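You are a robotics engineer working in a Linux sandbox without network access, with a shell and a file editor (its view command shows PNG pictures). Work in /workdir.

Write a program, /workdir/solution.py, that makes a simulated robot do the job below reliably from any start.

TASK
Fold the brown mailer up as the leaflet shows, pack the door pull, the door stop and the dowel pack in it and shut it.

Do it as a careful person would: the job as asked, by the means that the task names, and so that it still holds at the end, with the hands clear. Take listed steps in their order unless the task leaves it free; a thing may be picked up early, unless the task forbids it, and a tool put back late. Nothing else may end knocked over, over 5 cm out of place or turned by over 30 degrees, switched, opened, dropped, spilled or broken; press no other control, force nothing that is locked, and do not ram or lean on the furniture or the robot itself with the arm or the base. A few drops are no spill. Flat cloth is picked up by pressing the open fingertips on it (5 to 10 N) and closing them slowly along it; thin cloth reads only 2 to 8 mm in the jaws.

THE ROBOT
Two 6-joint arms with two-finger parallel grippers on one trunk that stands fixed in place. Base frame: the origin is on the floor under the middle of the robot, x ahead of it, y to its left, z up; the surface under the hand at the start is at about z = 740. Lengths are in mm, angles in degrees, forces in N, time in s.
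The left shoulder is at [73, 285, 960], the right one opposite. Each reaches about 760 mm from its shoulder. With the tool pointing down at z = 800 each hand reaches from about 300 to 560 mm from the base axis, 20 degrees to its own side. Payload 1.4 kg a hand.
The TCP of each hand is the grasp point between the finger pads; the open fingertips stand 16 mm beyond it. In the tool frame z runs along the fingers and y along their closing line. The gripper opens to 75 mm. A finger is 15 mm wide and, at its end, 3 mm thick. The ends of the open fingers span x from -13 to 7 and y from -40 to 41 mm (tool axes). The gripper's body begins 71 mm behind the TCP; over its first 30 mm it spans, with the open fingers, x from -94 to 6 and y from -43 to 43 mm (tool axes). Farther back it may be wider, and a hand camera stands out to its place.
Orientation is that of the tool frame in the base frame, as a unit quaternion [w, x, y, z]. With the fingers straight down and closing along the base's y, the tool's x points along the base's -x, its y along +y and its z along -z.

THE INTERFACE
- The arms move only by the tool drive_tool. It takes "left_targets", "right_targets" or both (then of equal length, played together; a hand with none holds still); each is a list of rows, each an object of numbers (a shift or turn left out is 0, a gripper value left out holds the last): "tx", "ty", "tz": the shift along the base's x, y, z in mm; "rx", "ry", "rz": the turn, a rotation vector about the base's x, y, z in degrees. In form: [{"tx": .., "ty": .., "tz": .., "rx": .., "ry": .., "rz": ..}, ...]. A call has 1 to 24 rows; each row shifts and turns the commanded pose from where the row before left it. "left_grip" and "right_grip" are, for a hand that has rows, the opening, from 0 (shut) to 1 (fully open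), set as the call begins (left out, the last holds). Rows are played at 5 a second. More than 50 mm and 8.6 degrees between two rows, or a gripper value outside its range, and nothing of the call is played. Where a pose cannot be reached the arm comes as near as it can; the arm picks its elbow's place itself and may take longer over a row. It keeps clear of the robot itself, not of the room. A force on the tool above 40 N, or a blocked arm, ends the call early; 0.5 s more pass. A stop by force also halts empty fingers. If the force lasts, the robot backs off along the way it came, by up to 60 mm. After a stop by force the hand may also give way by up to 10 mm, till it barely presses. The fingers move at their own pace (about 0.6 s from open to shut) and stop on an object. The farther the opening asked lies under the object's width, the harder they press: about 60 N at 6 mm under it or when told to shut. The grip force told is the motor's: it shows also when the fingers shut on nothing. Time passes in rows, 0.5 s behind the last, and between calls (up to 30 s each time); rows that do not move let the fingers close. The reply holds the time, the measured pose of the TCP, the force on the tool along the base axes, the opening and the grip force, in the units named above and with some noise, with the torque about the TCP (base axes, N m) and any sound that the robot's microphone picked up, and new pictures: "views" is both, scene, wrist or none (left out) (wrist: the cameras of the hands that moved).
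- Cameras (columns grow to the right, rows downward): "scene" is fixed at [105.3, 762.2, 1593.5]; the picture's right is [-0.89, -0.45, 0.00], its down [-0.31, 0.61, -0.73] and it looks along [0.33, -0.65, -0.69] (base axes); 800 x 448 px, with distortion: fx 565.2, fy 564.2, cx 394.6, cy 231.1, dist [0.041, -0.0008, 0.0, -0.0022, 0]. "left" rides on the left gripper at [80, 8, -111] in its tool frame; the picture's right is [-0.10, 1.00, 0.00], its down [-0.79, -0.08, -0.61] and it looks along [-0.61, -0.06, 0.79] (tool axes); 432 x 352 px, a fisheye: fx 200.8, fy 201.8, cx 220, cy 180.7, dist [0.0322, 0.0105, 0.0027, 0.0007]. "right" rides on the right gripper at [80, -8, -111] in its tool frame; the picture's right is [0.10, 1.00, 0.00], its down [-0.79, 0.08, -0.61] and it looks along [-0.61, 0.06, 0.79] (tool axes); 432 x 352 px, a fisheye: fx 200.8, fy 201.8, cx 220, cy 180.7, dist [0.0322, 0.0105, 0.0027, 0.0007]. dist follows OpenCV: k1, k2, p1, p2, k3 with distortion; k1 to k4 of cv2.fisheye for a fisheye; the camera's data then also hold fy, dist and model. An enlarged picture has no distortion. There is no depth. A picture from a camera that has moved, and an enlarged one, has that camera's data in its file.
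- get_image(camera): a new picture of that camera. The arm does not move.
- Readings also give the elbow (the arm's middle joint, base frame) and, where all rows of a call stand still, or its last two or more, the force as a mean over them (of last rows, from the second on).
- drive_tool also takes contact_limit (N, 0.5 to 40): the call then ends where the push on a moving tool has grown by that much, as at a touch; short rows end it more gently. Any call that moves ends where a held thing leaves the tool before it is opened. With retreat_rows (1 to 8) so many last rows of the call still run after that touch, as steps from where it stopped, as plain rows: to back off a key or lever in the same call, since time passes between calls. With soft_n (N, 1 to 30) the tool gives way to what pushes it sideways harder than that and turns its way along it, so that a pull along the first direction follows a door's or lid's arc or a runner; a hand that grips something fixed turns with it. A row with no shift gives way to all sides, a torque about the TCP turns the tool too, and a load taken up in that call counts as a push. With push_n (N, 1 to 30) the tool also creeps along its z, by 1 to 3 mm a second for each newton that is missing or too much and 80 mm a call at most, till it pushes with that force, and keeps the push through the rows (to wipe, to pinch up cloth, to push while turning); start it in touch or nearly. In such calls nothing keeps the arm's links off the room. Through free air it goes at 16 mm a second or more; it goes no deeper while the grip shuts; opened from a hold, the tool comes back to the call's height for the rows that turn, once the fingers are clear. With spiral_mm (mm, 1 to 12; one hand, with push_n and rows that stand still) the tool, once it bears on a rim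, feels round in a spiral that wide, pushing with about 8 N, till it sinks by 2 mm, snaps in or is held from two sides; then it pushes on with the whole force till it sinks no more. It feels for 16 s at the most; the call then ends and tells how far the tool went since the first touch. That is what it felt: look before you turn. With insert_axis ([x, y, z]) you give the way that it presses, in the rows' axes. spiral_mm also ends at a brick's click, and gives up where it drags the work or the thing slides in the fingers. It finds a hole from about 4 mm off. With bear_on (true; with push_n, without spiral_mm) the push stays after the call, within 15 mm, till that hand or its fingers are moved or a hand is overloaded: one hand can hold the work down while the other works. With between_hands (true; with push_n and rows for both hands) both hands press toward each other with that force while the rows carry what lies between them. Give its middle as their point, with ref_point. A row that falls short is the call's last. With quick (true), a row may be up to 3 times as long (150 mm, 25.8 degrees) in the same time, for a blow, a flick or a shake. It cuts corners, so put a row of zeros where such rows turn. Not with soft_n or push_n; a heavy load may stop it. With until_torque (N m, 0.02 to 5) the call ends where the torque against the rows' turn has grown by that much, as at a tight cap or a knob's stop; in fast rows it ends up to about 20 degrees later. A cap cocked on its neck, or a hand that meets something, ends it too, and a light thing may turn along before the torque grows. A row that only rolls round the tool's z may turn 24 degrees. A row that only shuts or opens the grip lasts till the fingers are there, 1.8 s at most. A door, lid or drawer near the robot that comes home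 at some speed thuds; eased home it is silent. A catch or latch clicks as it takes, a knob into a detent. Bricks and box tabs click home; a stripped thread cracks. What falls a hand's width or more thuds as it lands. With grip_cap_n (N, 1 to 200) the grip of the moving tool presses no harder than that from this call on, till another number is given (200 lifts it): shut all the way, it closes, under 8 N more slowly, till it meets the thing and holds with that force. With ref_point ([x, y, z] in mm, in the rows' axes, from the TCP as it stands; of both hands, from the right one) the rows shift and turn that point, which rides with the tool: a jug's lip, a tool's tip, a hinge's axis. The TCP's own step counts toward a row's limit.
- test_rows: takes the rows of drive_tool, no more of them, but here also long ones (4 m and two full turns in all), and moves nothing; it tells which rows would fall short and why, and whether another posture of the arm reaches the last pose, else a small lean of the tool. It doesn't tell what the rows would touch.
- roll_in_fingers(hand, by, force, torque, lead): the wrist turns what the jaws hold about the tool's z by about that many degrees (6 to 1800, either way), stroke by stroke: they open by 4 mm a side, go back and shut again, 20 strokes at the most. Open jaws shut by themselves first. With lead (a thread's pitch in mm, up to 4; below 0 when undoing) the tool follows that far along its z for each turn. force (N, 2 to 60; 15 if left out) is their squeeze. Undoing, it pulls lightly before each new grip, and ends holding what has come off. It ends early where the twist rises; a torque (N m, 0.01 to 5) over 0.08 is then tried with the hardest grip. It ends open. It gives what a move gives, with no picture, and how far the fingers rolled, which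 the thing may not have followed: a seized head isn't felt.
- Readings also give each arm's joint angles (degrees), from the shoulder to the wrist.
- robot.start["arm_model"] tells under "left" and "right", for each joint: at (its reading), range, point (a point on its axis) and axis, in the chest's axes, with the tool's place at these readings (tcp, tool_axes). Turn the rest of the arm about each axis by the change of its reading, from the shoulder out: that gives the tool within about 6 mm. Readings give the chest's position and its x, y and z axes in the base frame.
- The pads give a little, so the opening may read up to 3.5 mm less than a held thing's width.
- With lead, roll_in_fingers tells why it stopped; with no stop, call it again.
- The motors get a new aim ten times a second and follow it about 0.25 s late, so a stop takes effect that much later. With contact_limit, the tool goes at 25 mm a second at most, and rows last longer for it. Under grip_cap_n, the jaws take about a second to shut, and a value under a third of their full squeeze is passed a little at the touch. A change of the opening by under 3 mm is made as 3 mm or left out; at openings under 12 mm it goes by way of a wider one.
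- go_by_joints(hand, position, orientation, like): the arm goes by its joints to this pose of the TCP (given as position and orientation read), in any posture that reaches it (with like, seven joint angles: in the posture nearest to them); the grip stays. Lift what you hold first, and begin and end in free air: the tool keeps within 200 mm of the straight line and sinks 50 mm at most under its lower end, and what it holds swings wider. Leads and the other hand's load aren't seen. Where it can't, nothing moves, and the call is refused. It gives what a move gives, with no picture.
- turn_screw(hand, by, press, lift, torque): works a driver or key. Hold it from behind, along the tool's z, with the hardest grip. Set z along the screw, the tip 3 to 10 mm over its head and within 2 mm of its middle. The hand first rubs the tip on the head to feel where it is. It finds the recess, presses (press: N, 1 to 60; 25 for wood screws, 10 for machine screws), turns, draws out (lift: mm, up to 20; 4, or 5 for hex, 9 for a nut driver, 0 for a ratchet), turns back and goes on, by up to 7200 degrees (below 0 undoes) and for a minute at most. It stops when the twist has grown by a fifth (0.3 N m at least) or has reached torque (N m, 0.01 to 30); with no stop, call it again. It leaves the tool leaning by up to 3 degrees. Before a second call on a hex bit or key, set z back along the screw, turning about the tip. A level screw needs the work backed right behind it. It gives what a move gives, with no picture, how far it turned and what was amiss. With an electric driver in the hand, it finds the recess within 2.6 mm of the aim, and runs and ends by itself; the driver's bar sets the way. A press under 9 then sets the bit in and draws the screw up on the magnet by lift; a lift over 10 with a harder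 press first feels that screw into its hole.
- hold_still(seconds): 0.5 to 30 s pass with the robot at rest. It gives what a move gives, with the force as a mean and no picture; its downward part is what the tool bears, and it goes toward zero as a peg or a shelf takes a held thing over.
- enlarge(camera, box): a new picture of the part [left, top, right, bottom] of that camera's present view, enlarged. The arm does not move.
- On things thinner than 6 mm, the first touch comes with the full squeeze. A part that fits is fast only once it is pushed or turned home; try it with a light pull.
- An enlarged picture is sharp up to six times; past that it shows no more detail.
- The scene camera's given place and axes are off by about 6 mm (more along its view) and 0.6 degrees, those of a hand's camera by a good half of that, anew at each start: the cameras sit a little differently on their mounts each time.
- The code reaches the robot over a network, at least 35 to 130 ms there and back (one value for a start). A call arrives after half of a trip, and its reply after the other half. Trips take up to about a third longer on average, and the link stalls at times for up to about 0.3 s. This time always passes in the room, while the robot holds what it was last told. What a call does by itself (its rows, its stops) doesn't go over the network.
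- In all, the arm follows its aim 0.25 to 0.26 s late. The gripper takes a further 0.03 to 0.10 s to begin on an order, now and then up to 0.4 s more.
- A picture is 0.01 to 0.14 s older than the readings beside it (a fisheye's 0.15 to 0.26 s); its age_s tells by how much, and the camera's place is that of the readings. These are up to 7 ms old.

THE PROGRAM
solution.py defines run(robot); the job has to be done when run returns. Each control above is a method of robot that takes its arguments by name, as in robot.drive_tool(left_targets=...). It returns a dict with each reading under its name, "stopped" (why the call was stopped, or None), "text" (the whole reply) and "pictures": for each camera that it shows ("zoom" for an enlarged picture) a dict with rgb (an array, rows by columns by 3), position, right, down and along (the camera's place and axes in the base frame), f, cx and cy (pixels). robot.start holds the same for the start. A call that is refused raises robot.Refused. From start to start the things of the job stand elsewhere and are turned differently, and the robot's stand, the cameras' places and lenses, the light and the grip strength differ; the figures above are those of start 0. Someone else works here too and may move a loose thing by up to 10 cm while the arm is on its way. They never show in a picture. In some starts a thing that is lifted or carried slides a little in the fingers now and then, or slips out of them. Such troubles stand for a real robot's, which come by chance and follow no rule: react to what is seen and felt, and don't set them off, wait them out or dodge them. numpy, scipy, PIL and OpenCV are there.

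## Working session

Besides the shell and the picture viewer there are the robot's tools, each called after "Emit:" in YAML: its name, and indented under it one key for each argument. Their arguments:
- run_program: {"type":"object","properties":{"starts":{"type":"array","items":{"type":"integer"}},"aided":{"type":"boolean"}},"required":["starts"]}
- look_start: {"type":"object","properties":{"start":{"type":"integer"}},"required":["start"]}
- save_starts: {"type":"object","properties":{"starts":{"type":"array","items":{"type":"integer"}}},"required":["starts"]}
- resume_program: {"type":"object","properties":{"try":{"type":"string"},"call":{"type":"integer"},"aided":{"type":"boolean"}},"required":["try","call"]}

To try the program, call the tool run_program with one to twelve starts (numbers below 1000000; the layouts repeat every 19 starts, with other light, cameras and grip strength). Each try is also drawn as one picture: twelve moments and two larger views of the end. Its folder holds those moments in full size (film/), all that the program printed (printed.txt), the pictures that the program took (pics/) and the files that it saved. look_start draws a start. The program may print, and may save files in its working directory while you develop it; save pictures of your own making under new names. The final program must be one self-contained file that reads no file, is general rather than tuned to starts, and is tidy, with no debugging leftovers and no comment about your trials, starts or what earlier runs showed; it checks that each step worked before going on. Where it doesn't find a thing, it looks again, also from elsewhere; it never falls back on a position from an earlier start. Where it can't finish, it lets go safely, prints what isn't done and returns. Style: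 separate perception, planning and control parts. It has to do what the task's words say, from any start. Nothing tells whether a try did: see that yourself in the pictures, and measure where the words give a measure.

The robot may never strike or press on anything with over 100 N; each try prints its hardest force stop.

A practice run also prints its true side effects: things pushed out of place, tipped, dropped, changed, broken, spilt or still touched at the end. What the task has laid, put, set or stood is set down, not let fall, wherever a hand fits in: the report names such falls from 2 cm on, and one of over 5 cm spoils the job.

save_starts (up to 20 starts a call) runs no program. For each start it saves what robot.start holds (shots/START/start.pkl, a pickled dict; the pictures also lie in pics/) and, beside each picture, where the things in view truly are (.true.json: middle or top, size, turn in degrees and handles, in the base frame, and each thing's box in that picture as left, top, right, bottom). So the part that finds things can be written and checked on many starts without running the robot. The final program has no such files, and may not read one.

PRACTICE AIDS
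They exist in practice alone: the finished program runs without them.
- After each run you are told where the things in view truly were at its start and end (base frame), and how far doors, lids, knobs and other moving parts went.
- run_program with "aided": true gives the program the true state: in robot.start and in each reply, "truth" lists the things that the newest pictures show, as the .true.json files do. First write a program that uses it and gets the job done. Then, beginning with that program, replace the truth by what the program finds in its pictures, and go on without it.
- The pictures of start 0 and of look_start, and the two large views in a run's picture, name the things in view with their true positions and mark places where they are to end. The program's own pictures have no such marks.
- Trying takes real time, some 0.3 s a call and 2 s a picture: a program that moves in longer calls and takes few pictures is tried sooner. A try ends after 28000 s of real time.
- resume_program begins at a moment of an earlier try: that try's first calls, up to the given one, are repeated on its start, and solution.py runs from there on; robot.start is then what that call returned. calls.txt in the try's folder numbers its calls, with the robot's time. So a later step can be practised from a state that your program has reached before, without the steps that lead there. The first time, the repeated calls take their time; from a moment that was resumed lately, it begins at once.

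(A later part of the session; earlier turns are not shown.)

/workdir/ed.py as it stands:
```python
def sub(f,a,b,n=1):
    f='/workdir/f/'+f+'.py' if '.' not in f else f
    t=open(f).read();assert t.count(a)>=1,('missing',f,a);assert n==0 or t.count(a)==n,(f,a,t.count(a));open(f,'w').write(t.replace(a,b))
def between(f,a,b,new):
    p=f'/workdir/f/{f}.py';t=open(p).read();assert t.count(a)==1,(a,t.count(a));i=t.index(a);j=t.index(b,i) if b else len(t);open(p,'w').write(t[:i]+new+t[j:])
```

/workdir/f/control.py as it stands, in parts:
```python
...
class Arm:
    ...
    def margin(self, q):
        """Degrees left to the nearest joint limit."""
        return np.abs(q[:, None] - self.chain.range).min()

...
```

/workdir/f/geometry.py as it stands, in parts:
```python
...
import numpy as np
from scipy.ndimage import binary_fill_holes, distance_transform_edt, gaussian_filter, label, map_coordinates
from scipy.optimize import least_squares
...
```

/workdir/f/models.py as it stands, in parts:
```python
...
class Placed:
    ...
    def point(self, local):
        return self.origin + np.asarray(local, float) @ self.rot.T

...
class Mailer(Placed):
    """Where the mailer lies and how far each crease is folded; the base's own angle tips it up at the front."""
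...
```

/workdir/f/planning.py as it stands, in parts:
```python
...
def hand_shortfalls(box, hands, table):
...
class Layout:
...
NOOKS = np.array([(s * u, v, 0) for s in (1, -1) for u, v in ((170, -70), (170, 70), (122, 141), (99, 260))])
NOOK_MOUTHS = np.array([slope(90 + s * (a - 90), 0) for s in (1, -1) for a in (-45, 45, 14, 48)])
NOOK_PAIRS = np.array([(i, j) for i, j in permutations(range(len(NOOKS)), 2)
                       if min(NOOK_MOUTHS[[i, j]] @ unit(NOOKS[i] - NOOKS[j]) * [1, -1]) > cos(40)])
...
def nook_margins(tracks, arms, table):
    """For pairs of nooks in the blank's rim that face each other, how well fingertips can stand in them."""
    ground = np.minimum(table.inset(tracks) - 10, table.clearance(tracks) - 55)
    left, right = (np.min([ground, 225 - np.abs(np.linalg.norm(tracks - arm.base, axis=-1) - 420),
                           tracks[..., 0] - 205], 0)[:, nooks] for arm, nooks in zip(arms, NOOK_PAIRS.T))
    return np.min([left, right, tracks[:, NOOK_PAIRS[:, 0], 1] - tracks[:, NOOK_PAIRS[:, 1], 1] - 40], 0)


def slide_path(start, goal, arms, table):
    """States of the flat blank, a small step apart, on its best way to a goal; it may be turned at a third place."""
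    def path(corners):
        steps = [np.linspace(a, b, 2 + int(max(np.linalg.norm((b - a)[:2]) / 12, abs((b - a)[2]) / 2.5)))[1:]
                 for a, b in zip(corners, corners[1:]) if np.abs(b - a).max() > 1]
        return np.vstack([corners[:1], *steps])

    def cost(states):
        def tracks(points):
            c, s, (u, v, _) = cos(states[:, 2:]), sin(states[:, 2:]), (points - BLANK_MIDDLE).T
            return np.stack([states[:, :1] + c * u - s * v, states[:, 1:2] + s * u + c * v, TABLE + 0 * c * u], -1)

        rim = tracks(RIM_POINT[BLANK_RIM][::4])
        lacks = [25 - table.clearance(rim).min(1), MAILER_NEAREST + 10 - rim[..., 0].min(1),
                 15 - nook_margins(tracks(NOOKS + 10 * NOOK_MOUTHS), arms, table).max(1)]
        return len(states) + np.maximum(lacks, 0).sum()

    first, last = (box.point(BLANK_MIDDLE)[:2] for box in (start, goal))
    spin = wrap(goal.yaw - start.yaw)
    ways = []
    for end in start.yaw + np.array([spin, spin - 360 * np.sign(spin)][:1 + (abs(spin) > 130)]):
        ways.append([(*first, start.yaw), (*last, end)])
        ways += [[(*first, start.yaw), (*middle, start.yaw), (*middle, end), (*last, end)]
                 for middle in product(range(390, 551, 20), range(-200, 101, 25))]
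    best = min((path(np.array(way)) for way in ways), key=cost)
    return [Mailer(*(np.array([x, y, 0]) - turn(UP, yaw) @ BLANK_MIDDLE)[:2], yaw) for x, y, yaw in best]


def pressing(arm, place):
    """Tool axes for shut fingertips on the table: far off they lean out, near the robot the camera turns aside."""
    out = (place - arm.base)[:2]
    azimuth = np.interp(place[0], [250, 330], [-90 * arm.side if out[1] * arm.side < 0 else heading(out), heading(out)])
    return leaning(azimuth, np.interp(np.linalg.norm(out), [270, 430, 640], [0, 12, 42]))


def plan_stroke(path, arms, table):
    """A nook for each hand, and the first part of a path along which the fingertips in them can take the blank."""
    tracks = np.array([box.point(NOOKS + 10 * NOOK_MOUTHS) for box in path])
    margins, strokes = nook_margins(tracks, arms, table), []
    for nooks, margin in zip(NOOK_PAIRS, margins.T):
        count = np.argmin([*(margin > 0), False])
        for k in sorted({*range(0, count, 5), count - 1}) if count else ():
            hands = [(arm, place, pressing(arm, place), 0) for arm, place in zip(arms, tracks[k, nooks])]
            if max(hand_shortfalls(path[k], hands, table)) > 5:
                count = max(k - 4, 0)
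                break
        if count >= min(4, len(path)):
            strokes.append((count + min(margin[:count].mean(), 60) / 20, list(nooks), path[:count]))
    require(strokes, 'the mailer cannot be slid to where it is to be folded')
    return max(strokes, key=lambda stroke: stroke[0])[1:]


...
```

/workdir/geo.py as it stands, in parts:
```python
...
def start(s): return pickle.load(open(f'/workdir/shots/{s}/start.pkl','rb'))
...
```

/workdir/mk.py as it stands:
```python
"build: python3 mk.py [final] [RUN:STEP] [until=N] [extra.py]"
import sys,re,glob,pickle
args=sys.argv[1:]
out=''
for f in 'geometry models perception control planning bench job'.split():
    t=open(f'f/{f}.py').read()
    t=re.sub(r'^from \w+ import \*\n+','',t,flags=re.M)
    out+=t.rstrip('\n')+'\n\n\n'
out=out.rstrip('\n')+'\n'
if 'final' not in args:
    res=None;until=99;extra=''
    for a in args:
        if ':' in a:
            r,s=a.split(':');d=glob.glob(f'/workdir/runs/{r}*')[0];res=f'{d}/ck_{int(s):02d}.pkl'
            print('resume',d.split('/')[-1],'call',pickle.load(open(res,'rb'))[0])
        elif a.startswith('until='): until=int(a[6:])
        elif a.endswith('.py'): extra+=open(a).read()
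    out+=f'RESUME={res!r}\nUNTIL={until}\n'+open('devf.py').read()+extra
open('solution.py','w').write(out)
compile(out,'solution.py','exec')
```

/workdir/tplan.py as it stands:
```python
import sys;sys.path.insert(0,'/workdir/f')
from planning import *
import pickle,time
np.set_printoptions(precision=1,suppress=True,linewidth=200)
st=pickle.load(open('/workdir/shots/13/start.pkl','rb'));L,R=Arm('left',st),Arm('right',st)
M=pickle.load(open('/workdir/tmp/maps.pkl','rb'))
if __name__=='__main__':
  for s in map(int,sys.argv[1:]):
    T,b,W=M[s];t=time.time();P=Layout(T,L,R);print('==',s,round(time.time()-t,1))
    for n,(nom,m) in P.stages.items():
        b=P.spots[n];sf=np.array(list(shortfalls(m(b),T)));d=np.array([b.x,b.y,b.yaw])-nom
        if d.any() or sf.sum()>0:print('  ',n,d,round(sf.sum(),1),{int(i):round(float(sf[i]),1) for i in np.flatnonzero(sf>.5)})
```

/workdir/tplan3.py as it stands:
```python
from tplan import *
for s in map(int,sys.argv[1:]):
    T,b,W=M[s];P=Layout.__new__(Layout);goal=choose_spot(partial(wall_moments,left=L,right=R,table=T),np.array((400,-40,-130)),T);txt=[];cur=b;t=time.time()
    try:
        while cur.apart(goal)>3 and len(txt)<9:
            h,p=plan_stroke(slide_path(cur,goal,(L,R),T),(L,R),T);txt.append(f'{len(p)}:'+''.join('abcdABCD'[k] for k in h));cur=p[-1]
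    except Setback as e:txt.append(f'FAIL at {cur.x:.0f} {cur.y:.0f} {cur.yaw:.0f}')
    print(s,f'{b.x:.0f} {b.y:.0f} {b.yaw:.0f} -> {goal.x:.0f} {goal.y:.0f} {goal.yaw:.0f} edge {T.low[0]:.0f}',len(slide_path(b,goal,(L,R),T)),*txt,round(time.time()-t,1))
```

```bash
cd /workdir && cat > t_n.py <<'EOF'
from tplan import *
T,b,W=M[16];goal=Mailer(475,-85,-142);p=slide_path(b,goal,(L,R),T)
tr=np.array([x.point(NOOKS+10*NOOK_MOUTHS) for x in p]);m=nook_margins(tr,(L,R),T)
for k in range(0,len(p),2):
    o=np.argsort(-m[k])[:3]
    print(k,f'{p[k].x:.0f} {p[k].y:.0f} {p[k].yaw:.0f}',[(''.join('abcdABCD'[i] for i in NOOK_PAIRS[j]),int(m[k,j]),np.round(list(hand_shortfalls(p[k],[(a,q,pressing(a,q),0) for a,q in zip((L,R),tr[k,NOOK_PAIRS[j]])],T))).astype(int).tolist()) for j in o if m[k,j]>0])
EOF
python3 t_n.py
```

```text
0 500 -70 153 [('aB', 40, [0, 0, 0, 0, 0, 0, 0, 0, 0]), ('aC', 40, [0, 0, 0, 0, 0, 0, 0, 0, 0]), ('aD', 40, [0, 0, 0, 0, 0, 0, 0, 0, 0])]
2 517 -83 153 [('aB', 58, [0, 0, 0, 0, 0, 0, 0, 0, 0]), ('aC', 58, [0, 0, 0, 0, 0, 0, 0, 0, 0]), ('aD', 58, [0, 0, 0, 0, 0, 0, 0, 0, 0])]
4 534 -95 153 [('aC', 75, [0, 0, 0, 0, 0, 0, 0, 0, 0]), ('aD', 75, [0, 0, 0, 0, 0, 0, 0, 0, 0]), ('aB', 44, [0, 0, 0, 0, 0, 0, 0, 0, 0])]
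6 551 -107 153 [('aC', 92, [0, 0, 0, 0, 0, 0, 0, 0, 0]), ('aD', 92, [0, 0, 0, 0, 0, 0, 0, 0, 0]), ('cC', 34, [0, 0, 0, 0, 0, 0, 0, 0, 0])]
8 548 -105 158 [('aC', 76, [0, 0, 0, 0, 0, 0, 0, 0, 0]), ('aD', 76, [0, 0, 0, 0, 0, 0, 0, 0, 0]), ('cC', 37, [0, 0, 0, 0, 0, 0, 0, 0, 0])]
10 544 -104 163 [('aC', 61, [0, 0, 0, 0, 0, 0, 0, 0, 0]), ('aD', 61, [0, 0, 0, 0, 0, 0, 0, 0, 0]), ('cC', 35, [0, 0, 0, 0, 0, 0, 0, 0, 0])]
12 540 -103 168 [('aC', 46, [0, 0, 0, 0, 0, 0, 0, 0, 0]), ('aD', 46, [0, 0, 0, 0, 0, 0, 0, 0, 0]), ('cC', 13, [0, 0, 0, 0, 0, 0, 0, 0, 0])]
14 536 -102 173 [('aC', 33, [0, 0, 0, 0, 0, 0, 0, 0, 0]), ('aD', 33, [0, 0, 0, 0, 0, 0, 0, 0, 0])]
16 531 -102 178 [('aC', 21, [0, 0, 0, 0, 0, 0, 0, 0, 0]), ('aD', 21, [0, 0, 0, 0, 0, 0, 0, 0, 0])]
18 527 -102 183 [('aC', 11, [0, 0, 0, 0, 0, 0, 0, 0, 0]), ('aD', 11, [0, 0, 0, 0, 0, 0, 0, 0, 0])]
20 523 -102 188 [('aC', 1, [0, 0, 7, 0, 0, 0, 0, 0, 0]), ('aD', 1, [0, 0, 7, 0, 0, 0, 0, 0, 0])]
22 519 -103 193 []
24 515 -104 198 []
26 511 -106 203 [('Ab', 3, [0, 0, 0, 0, 0, 0, 0, 0, 0]), ('Ac', 3, [0, 0, 0, 0, 0, 0, 0, 0, 0]), ('Ad', 3, [0, 0, 0, 0, 0, 0, 0, 0, 0])]
28 507 -108 208 [('Ab', 22, [0, 0, 0, 0, 0, 0, 0, 0, 0]), ('Ac', 22, [0, 0, 0, 0, 0, 0, 0, 0, 0]), ('Ad', 22, [0, 0, 0, 0, 0, 0, 0, 0, 0])]
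30 504 -110 213 [('Ab', 41, [0, 0, 0, 0, 0, 0, 0, 0, 0]), ('Ac', 41, [0, 0, 0, 0, 0, 0, 0, 0, 0]), ('Ad', 41, [0, 0, 0, 0, 0, 0, 0, 0, 0])]
32 500 -112 218 [('Ab', 59, [0, 0, 0, 0, 0, 0, 0, 0, 0]), ('Ac', 59, [0, 0, 0, 0, 0, 0, 0, 0, 0]), ('Ad', 59, [0, 0, 0, 0, 0, 0, 0, 0, 0])]
34 488 -99 218 [('Ad', 69, [0, 0, 0, 0, 0, 0, 0, 0, 0]), ('Ac', 69, [0, 0, 0, 0, 0, 0, 0, 0, 0]), ('Ab', 60, [0, 0, 0, 0, 0, 0, 0, 0, 0])]
36 475 -85 218 [('Ad', 79, [0, 0, 0, 0, 0, 0, 0, 0, 0]), ('Ac', 79, [0, 0, 0, 0, 0, 0, 0, 0, 0]), ('Ab', 47, [0, 0, 0, 0, 0, 0, 0, 0, 0])]
```

```bash
cd /workdir && python3 - <<'EOF'
from ed import *
sub('planning','range(390, 551, 20), range(-200, 101, 25)','range(390, 591, 20), range(-200, 151, 25)')
between('planning','    for nooks, margin in zip(NOOK_PAIRS','        if count >= min(4','''    for nooks, margin in zip(NOOK_PAIRS, margins.T):
        def fails(k):
            hands = [(arm, place, pressing(arm, place), 0) for arm, place in zip(arms, tracks[k, nooks])]
            return max(hand_shortfalls(path[k], hands, table)) > 5

        count = np.argmin([*(margin > 0), False])
        count = next(filter(fails, range(0, count, 5)), count)
        while count and fails(count - 1):
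            count -= 1
''')
EOF
python3 mk.py;python3 t_n.py | cut -c1-150 | sed -n '8,20p'; python3 tplan3.py 16 11 2 10
```

```text
14 536 -102 173 [('aC', 33, [0, 0, 0, 0, 0, 0, 0, 0, 0]), ('aD', 33, [0, 0, 0, 0, 0, 0, 0, 0, 0])]
16 531 -102 178 [('aC', 21, [0, 0, 0, 0, 0, 0, 0, 0, 0]), ('aD', 21, [0, 0, 0, 0, 0, 0, 0, 0, 0])]
18 527 -102 183 [('aC', 11, [0, 0, 0, 0, 0, 0, 0, 0, 0]), ('aD', 11, [0, 0, 0, 0, 0, 0, 0, 0, 0])]
20 523 -102 188 [('aC', 1, [0, 0, 7, 0, 0, 0, 0, 0, 0]), ('aD', 1, [0, 0, 7, 0, 0, 0, 0, 0, 0])]
22 519 -103 193 []
24 515 -104 198 []
26 511 -106 203 [('Ab', 3, [0, 0, 0, 0, 0, 0, 0, 0, 0]), ('Ac', 3, [0, 0, 0, 0, 0, 0, 0, 0, 0]), ('Ad', 3, [0, 0, 0, 0, 0, 0, 0, 0, 0])]
28 507 -108 208 [('Ab', 22, [0, 0, 0, 0, 0, 0, 0, 0, 0]), ('Ac', 22, [0, 0, 0, 0, 0, 0, 0, 0, 0]), ('Ad', 22, [0, 0, 0, 0, 0, 0, 0, 0, 0])]
30 504 -110 213 [('Ab', 41, [0, 0, 0, 0, 0, 0, 0, 0, 0]), ('Ac', 41, [0, 0, 0, 0, 0, 0, 0, 0, 0]), ('Ad', 41, [0, 0, 0, 0, 0, 0, 0, 0, 0])]
32 500 -112 218 [('Ab', 59, [0, 0, 0, 0, 0, 0, 0, 0, 0]), ('Ac', 59, [0, 0, 0, 0, 0, 0, 0, 0, 0]), ('Ad', 59, [0, 0, 0, 0, 0, 0, 0, 0, 0])]
34 488 -99 218 [('Ad', 69, [0, 0, 0, 0, 0, 0, 0, 0, 0]), ('Ac', 69, [0, 0, 0, 0, 0, 0, 0, 0, 0]), ('Ab', 60, [0, 0, 0, 0, 0, 0, 0, 0, 0])]
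36 475 -85 218 [('Ad', 79, [0, 0, 0, 0, 0, 0, 0, 0, 0]), ('Ac', 79, [0, 0, 0, 0, 0, 0, 0, 0, 0]), ('Ab', 47, [0, 0, 0, 0, 0, 0, 0, 0, 0])]
16 500 -70 153 -> 475 -85 -142 edge 325 37 20:aC FAIL at 525 -102 186 0.3
11 493 -39 128 -> 430 -40 -136 edge 273 46 31:aC 13:Ab 0.5
2 375 -39 21 -> 400 -85 -142 edge 141 85 24:cA 45:Ba 18:Ab 1.1
10 455 188 154 -> 430 -40 -136 edge 262 29 29:Ac 0.3
```

```bash
cd /workdir && python3 - <<'EOF'
from ed import *
sub('planning','''        ways += [[(*first, start.yaw), (*middle, start.yaw), (*middle, end), (*last, end)]
                 for middle in product(range(390, 591, 20), range(-200, 151, 25))]
''','''        for middle in product(range(390, 571, 20), range(-200, 151, 35)):
            ways += [[(*first, start.yaw), (*middle, start.yaw), (*middle, end), (*last, end)],
                     [(*first, start.yaw), (*middle, (start.yaw + end) / 2), (*last, end)]]
''')
sub('planning','225 - np.abs(np.linalg.norm(tracks - arm.base, axis=-1) - 420)','235 - np.abs(np.linalg.norm(tracks - arm.base, axis=-1) - 430)')
sub('planning','[270, 430, 640], [0, 12, 42]','[270, 430, 665], [0, 12, 46]')
EOF
python3 mk.py;python3 tplan3.py 0 1 2 3 4 5 6 7 8 9 & python3 tplan3.py 10 11 12 13 14 15 16 17 18 > tmp/o.txt; wait; cat tmp/o.txt
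```

```text
0 300 -107 -83 -> 400 -40 -130 edge 177 20 20:Cc 0.2
1 351 -106 -98 -> 400 -40 -130 edge 223 14 14:Ab 0.2
2 375 -39 21 -> 400 -85 -142 edge 141 87 25:cA 39:Ba 21:Ab 1.3
3 299 -106 -115 -> 385 -70 -142 edge 165 12 12:Ac 0.2
4 422 -159 -87 -> 400 -40 -130 edge 213 19 19:Ab 0.3
5 360 -149 -98 -> 400 -40 -130 edge 164 14 14:Ab 0.2
6 390 -30 -47 -> 400 -40 -130 edge 180 35 35:Ab 0.4
7 381 16 -98 -> 400 -40 -130 edge 225 14 14:Ab 0.3
8 419 68 -136 -> 400 -40 -130 edge 158 11 11:Ab 0.2
9 400 47 26 -> 400 -40 -130 edge 175 65 65:Ca 0.7
10 455 188 154 -> 430 -40 -136 edge 262 29 29:Ac 0.3
11 493 -39 128 -> 430 -40 -136 edge 273 40 21:aB 20:Ac 0.5
12 342 -148 -79 -> 400 -40 -130 edge 209 22 22:Ab 0.3
13 390 -44 -131 -> 400 -40 -130 edge 220 2 2:Ab 0.2
14 482 24 20 -> 400 -40 -130 edge 215 61 15:dA 47:Ba 0.9
15 401 -99 38 -> 400 -40 -130 edge 219 69 13:bA 56:Ca 2:Ab 1.2
16 500 -70 153 -> 475 -85 -142 edge 325 27 18:aD FAIL at 537 -106 196 0.3
17 430 -66 -79 -> 400 -40 -130 edge 225 22 22:Ab 0.3
18 410 152 -71 -> 430 -40 -136 edge 262 28 28:Ab 0.3
```

```bash
cd /workdir && python3 - <<'EOF'
from ed import *
sub('planning','''                 15 - nook_margins(tracks(NOOKS + 10 * NOOK_MOUTHS), arms, table).max(1)]
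''','''                 15 - minimum_filter1d(nook_margins(tracks(NOOKS + 10 * NOOK_MOUTHS), arms, table), 3, 0).max(1)]
''')
sub('geometry','from scipy.ndimage import binary_fill_holes, distance_transform_edt, gaussian_filter, label, map_coordinates','from scipy.ndimage import (binary_fill_holes, distance_transform_edt, gaussian_filter, label, map_coordinates,\n                           minimum_filter1d)')
sub('planning','''    for nooks, margin in zip(NOOK_PAIRS, margins.T):
''','''    for slack, (nooks, margin) in product((0, 15), zip(NOOK_PAIRS, margins.T)):
''')
sub('planning','(margin > 0), False','(margin > -slack), False')
sub('planning','count + min(margin[:count].mean(), 60) / 20,','count + min(margin[:count].mean(), 60) / 20 - 10 * slack,')
EOF
python3 mk.py until=5;python3 tplan3.py 16 15 14 11 2 9
```

```text
16 500 -70 153 -> 475 -85 -142 edge 325 27 18:aD FAIL at 537 -106 196 0.5
15 401 -99 38 -> 400 -40 -130 edge 219 69 27:dA 43:Cc 1.2
14 482 24 20 -> 400 -40 -130 edge 215 61 15:dA 47:Ba 1.2
11 493 -39 128 -> 430 -40 -136 edge 273 41 19:aB 23:Ac 0.8
2 375 -39 21 -> 400 -85 -142 edge 141 87 25:cA 39:Ba 21:Ab 1.8
9 400 47 26 -> 400 -40 -130 edge 175 65 65:Ca 0.9
```

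```bash
cd /workdir && sed -i 's/p=slide_path(b,goal/p=slide_path(Mailer(537,-106,196),goal/; s/range(0,len(p),2)/range(0,min(len(p),9))/; s/if m\[k,j\]>0/if m[k,j]>-25/' t_n.py && python3 t_n.py | cut -c1-220
```

```text
0 537 -106 196 [('aC', 10, [0, 0, 0, 0, 0, 0, 0, 0, 0]), ('aD', 10, [0, 0, 0, 0, 0, 0, 0, 0, 0]), ('Ab', -22, [0, 0, 0, 0, 0, 0, 0, 0, 0])]
1 530 -103 198 [('aC', 2, [0, 0, 6, 0, 0, 0, 0, 0, 0]), ('aD', 2, [0, 0, 6, 0, 0, 0, 0, 0, 0]), ('Ab', -7, [0, 0, 0, 0, 0, 0, 0, 0, 0])]
2 523 -101 201 [('Ab', 7, [0, 0, 0, 0, 0, 0, 0, 0, 0]), ('Ac', 7, [0, 0, 0, 0, 0, 0, 0, 0, 0]), ('Ad', 7, [0, 0, 0, 0, 0, 0, 0, 0, 0])]
3 516 -98 203 [('Ab', 23, [0, 0, 0, 0, 0, 0, 0, 0, 0]), ('Ac', 23, [0, 0, 0, 0, 0, 0, 0, 0, 0]), ('Ad', 23, [0, 0, 0, 0, 0, 0, 0, 0, 0])]
4 509 -96 206 [('Ab', 29, [0, 0, 0, 0, 0, 0, 0, 0, 0]), ('Ac', 29, [0, 0, 0, 0, 0, 0, 0, 0, 0]), ('Ad', 29, [0, 0, 0, 0, 0, 0, 0, 0, 0])]
5 502 -94 208 [('Ab', 36, [0, 0, 0, 0, 0, 0, 0, 0, 0]), ('Ac', 36, [0, 0, 0, 0, 0, 0, 0, 0, 0]), ('Ad', 36, [0, 0, 0, 0, 0, 0, 0, 0, 0])]
6 495 -91 211 [('Ab', 44, [0, 0, 0, 0, 0, 0, 0, 0, 0]), ('Ac', 44, [0, 0, 0, 0, 0, 0, 0, 0, 0]), ('Ad', 44, [0, 0, 0, 0, 0, 0, 0, 0, 0])]
7 488 -89 213 [('Ad', 55, [0, 0, 0, 0, 0, 0, 0, 0, 0]), ('Ac', 55, [0, 0, 0, 0, 0, 0, 0, 0, 0]), ('Ab', 47, [0, 0, 0, 0, 0, 0, 0, 0, 0])]
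8 482 -87 216 [('Ad', 66, [0, 0, 0, 0, 0, 0, 0, 0, 0]), ('Ac', 66, [0, 0, 0, 0, 0, 0, 0, 0, 0]), ('Ab', 47, [0, 0, 0, 0, 0, 0, 0, 0, 0])]
```

```bash
cd /workdir && sed -i 's/product((0, 15), zip(NOOK/product((0, 35), zip(NOOK/' f/planning.py && python3 mk.py until=21 && python3 tplan3.py 16; python3 -m pyflakes solution.py 2>/dev/null | head
```

```text
16 500 -70 153 -> 475 -85 -142 edge 325 27 18:aD 10:Ac 0.6
```

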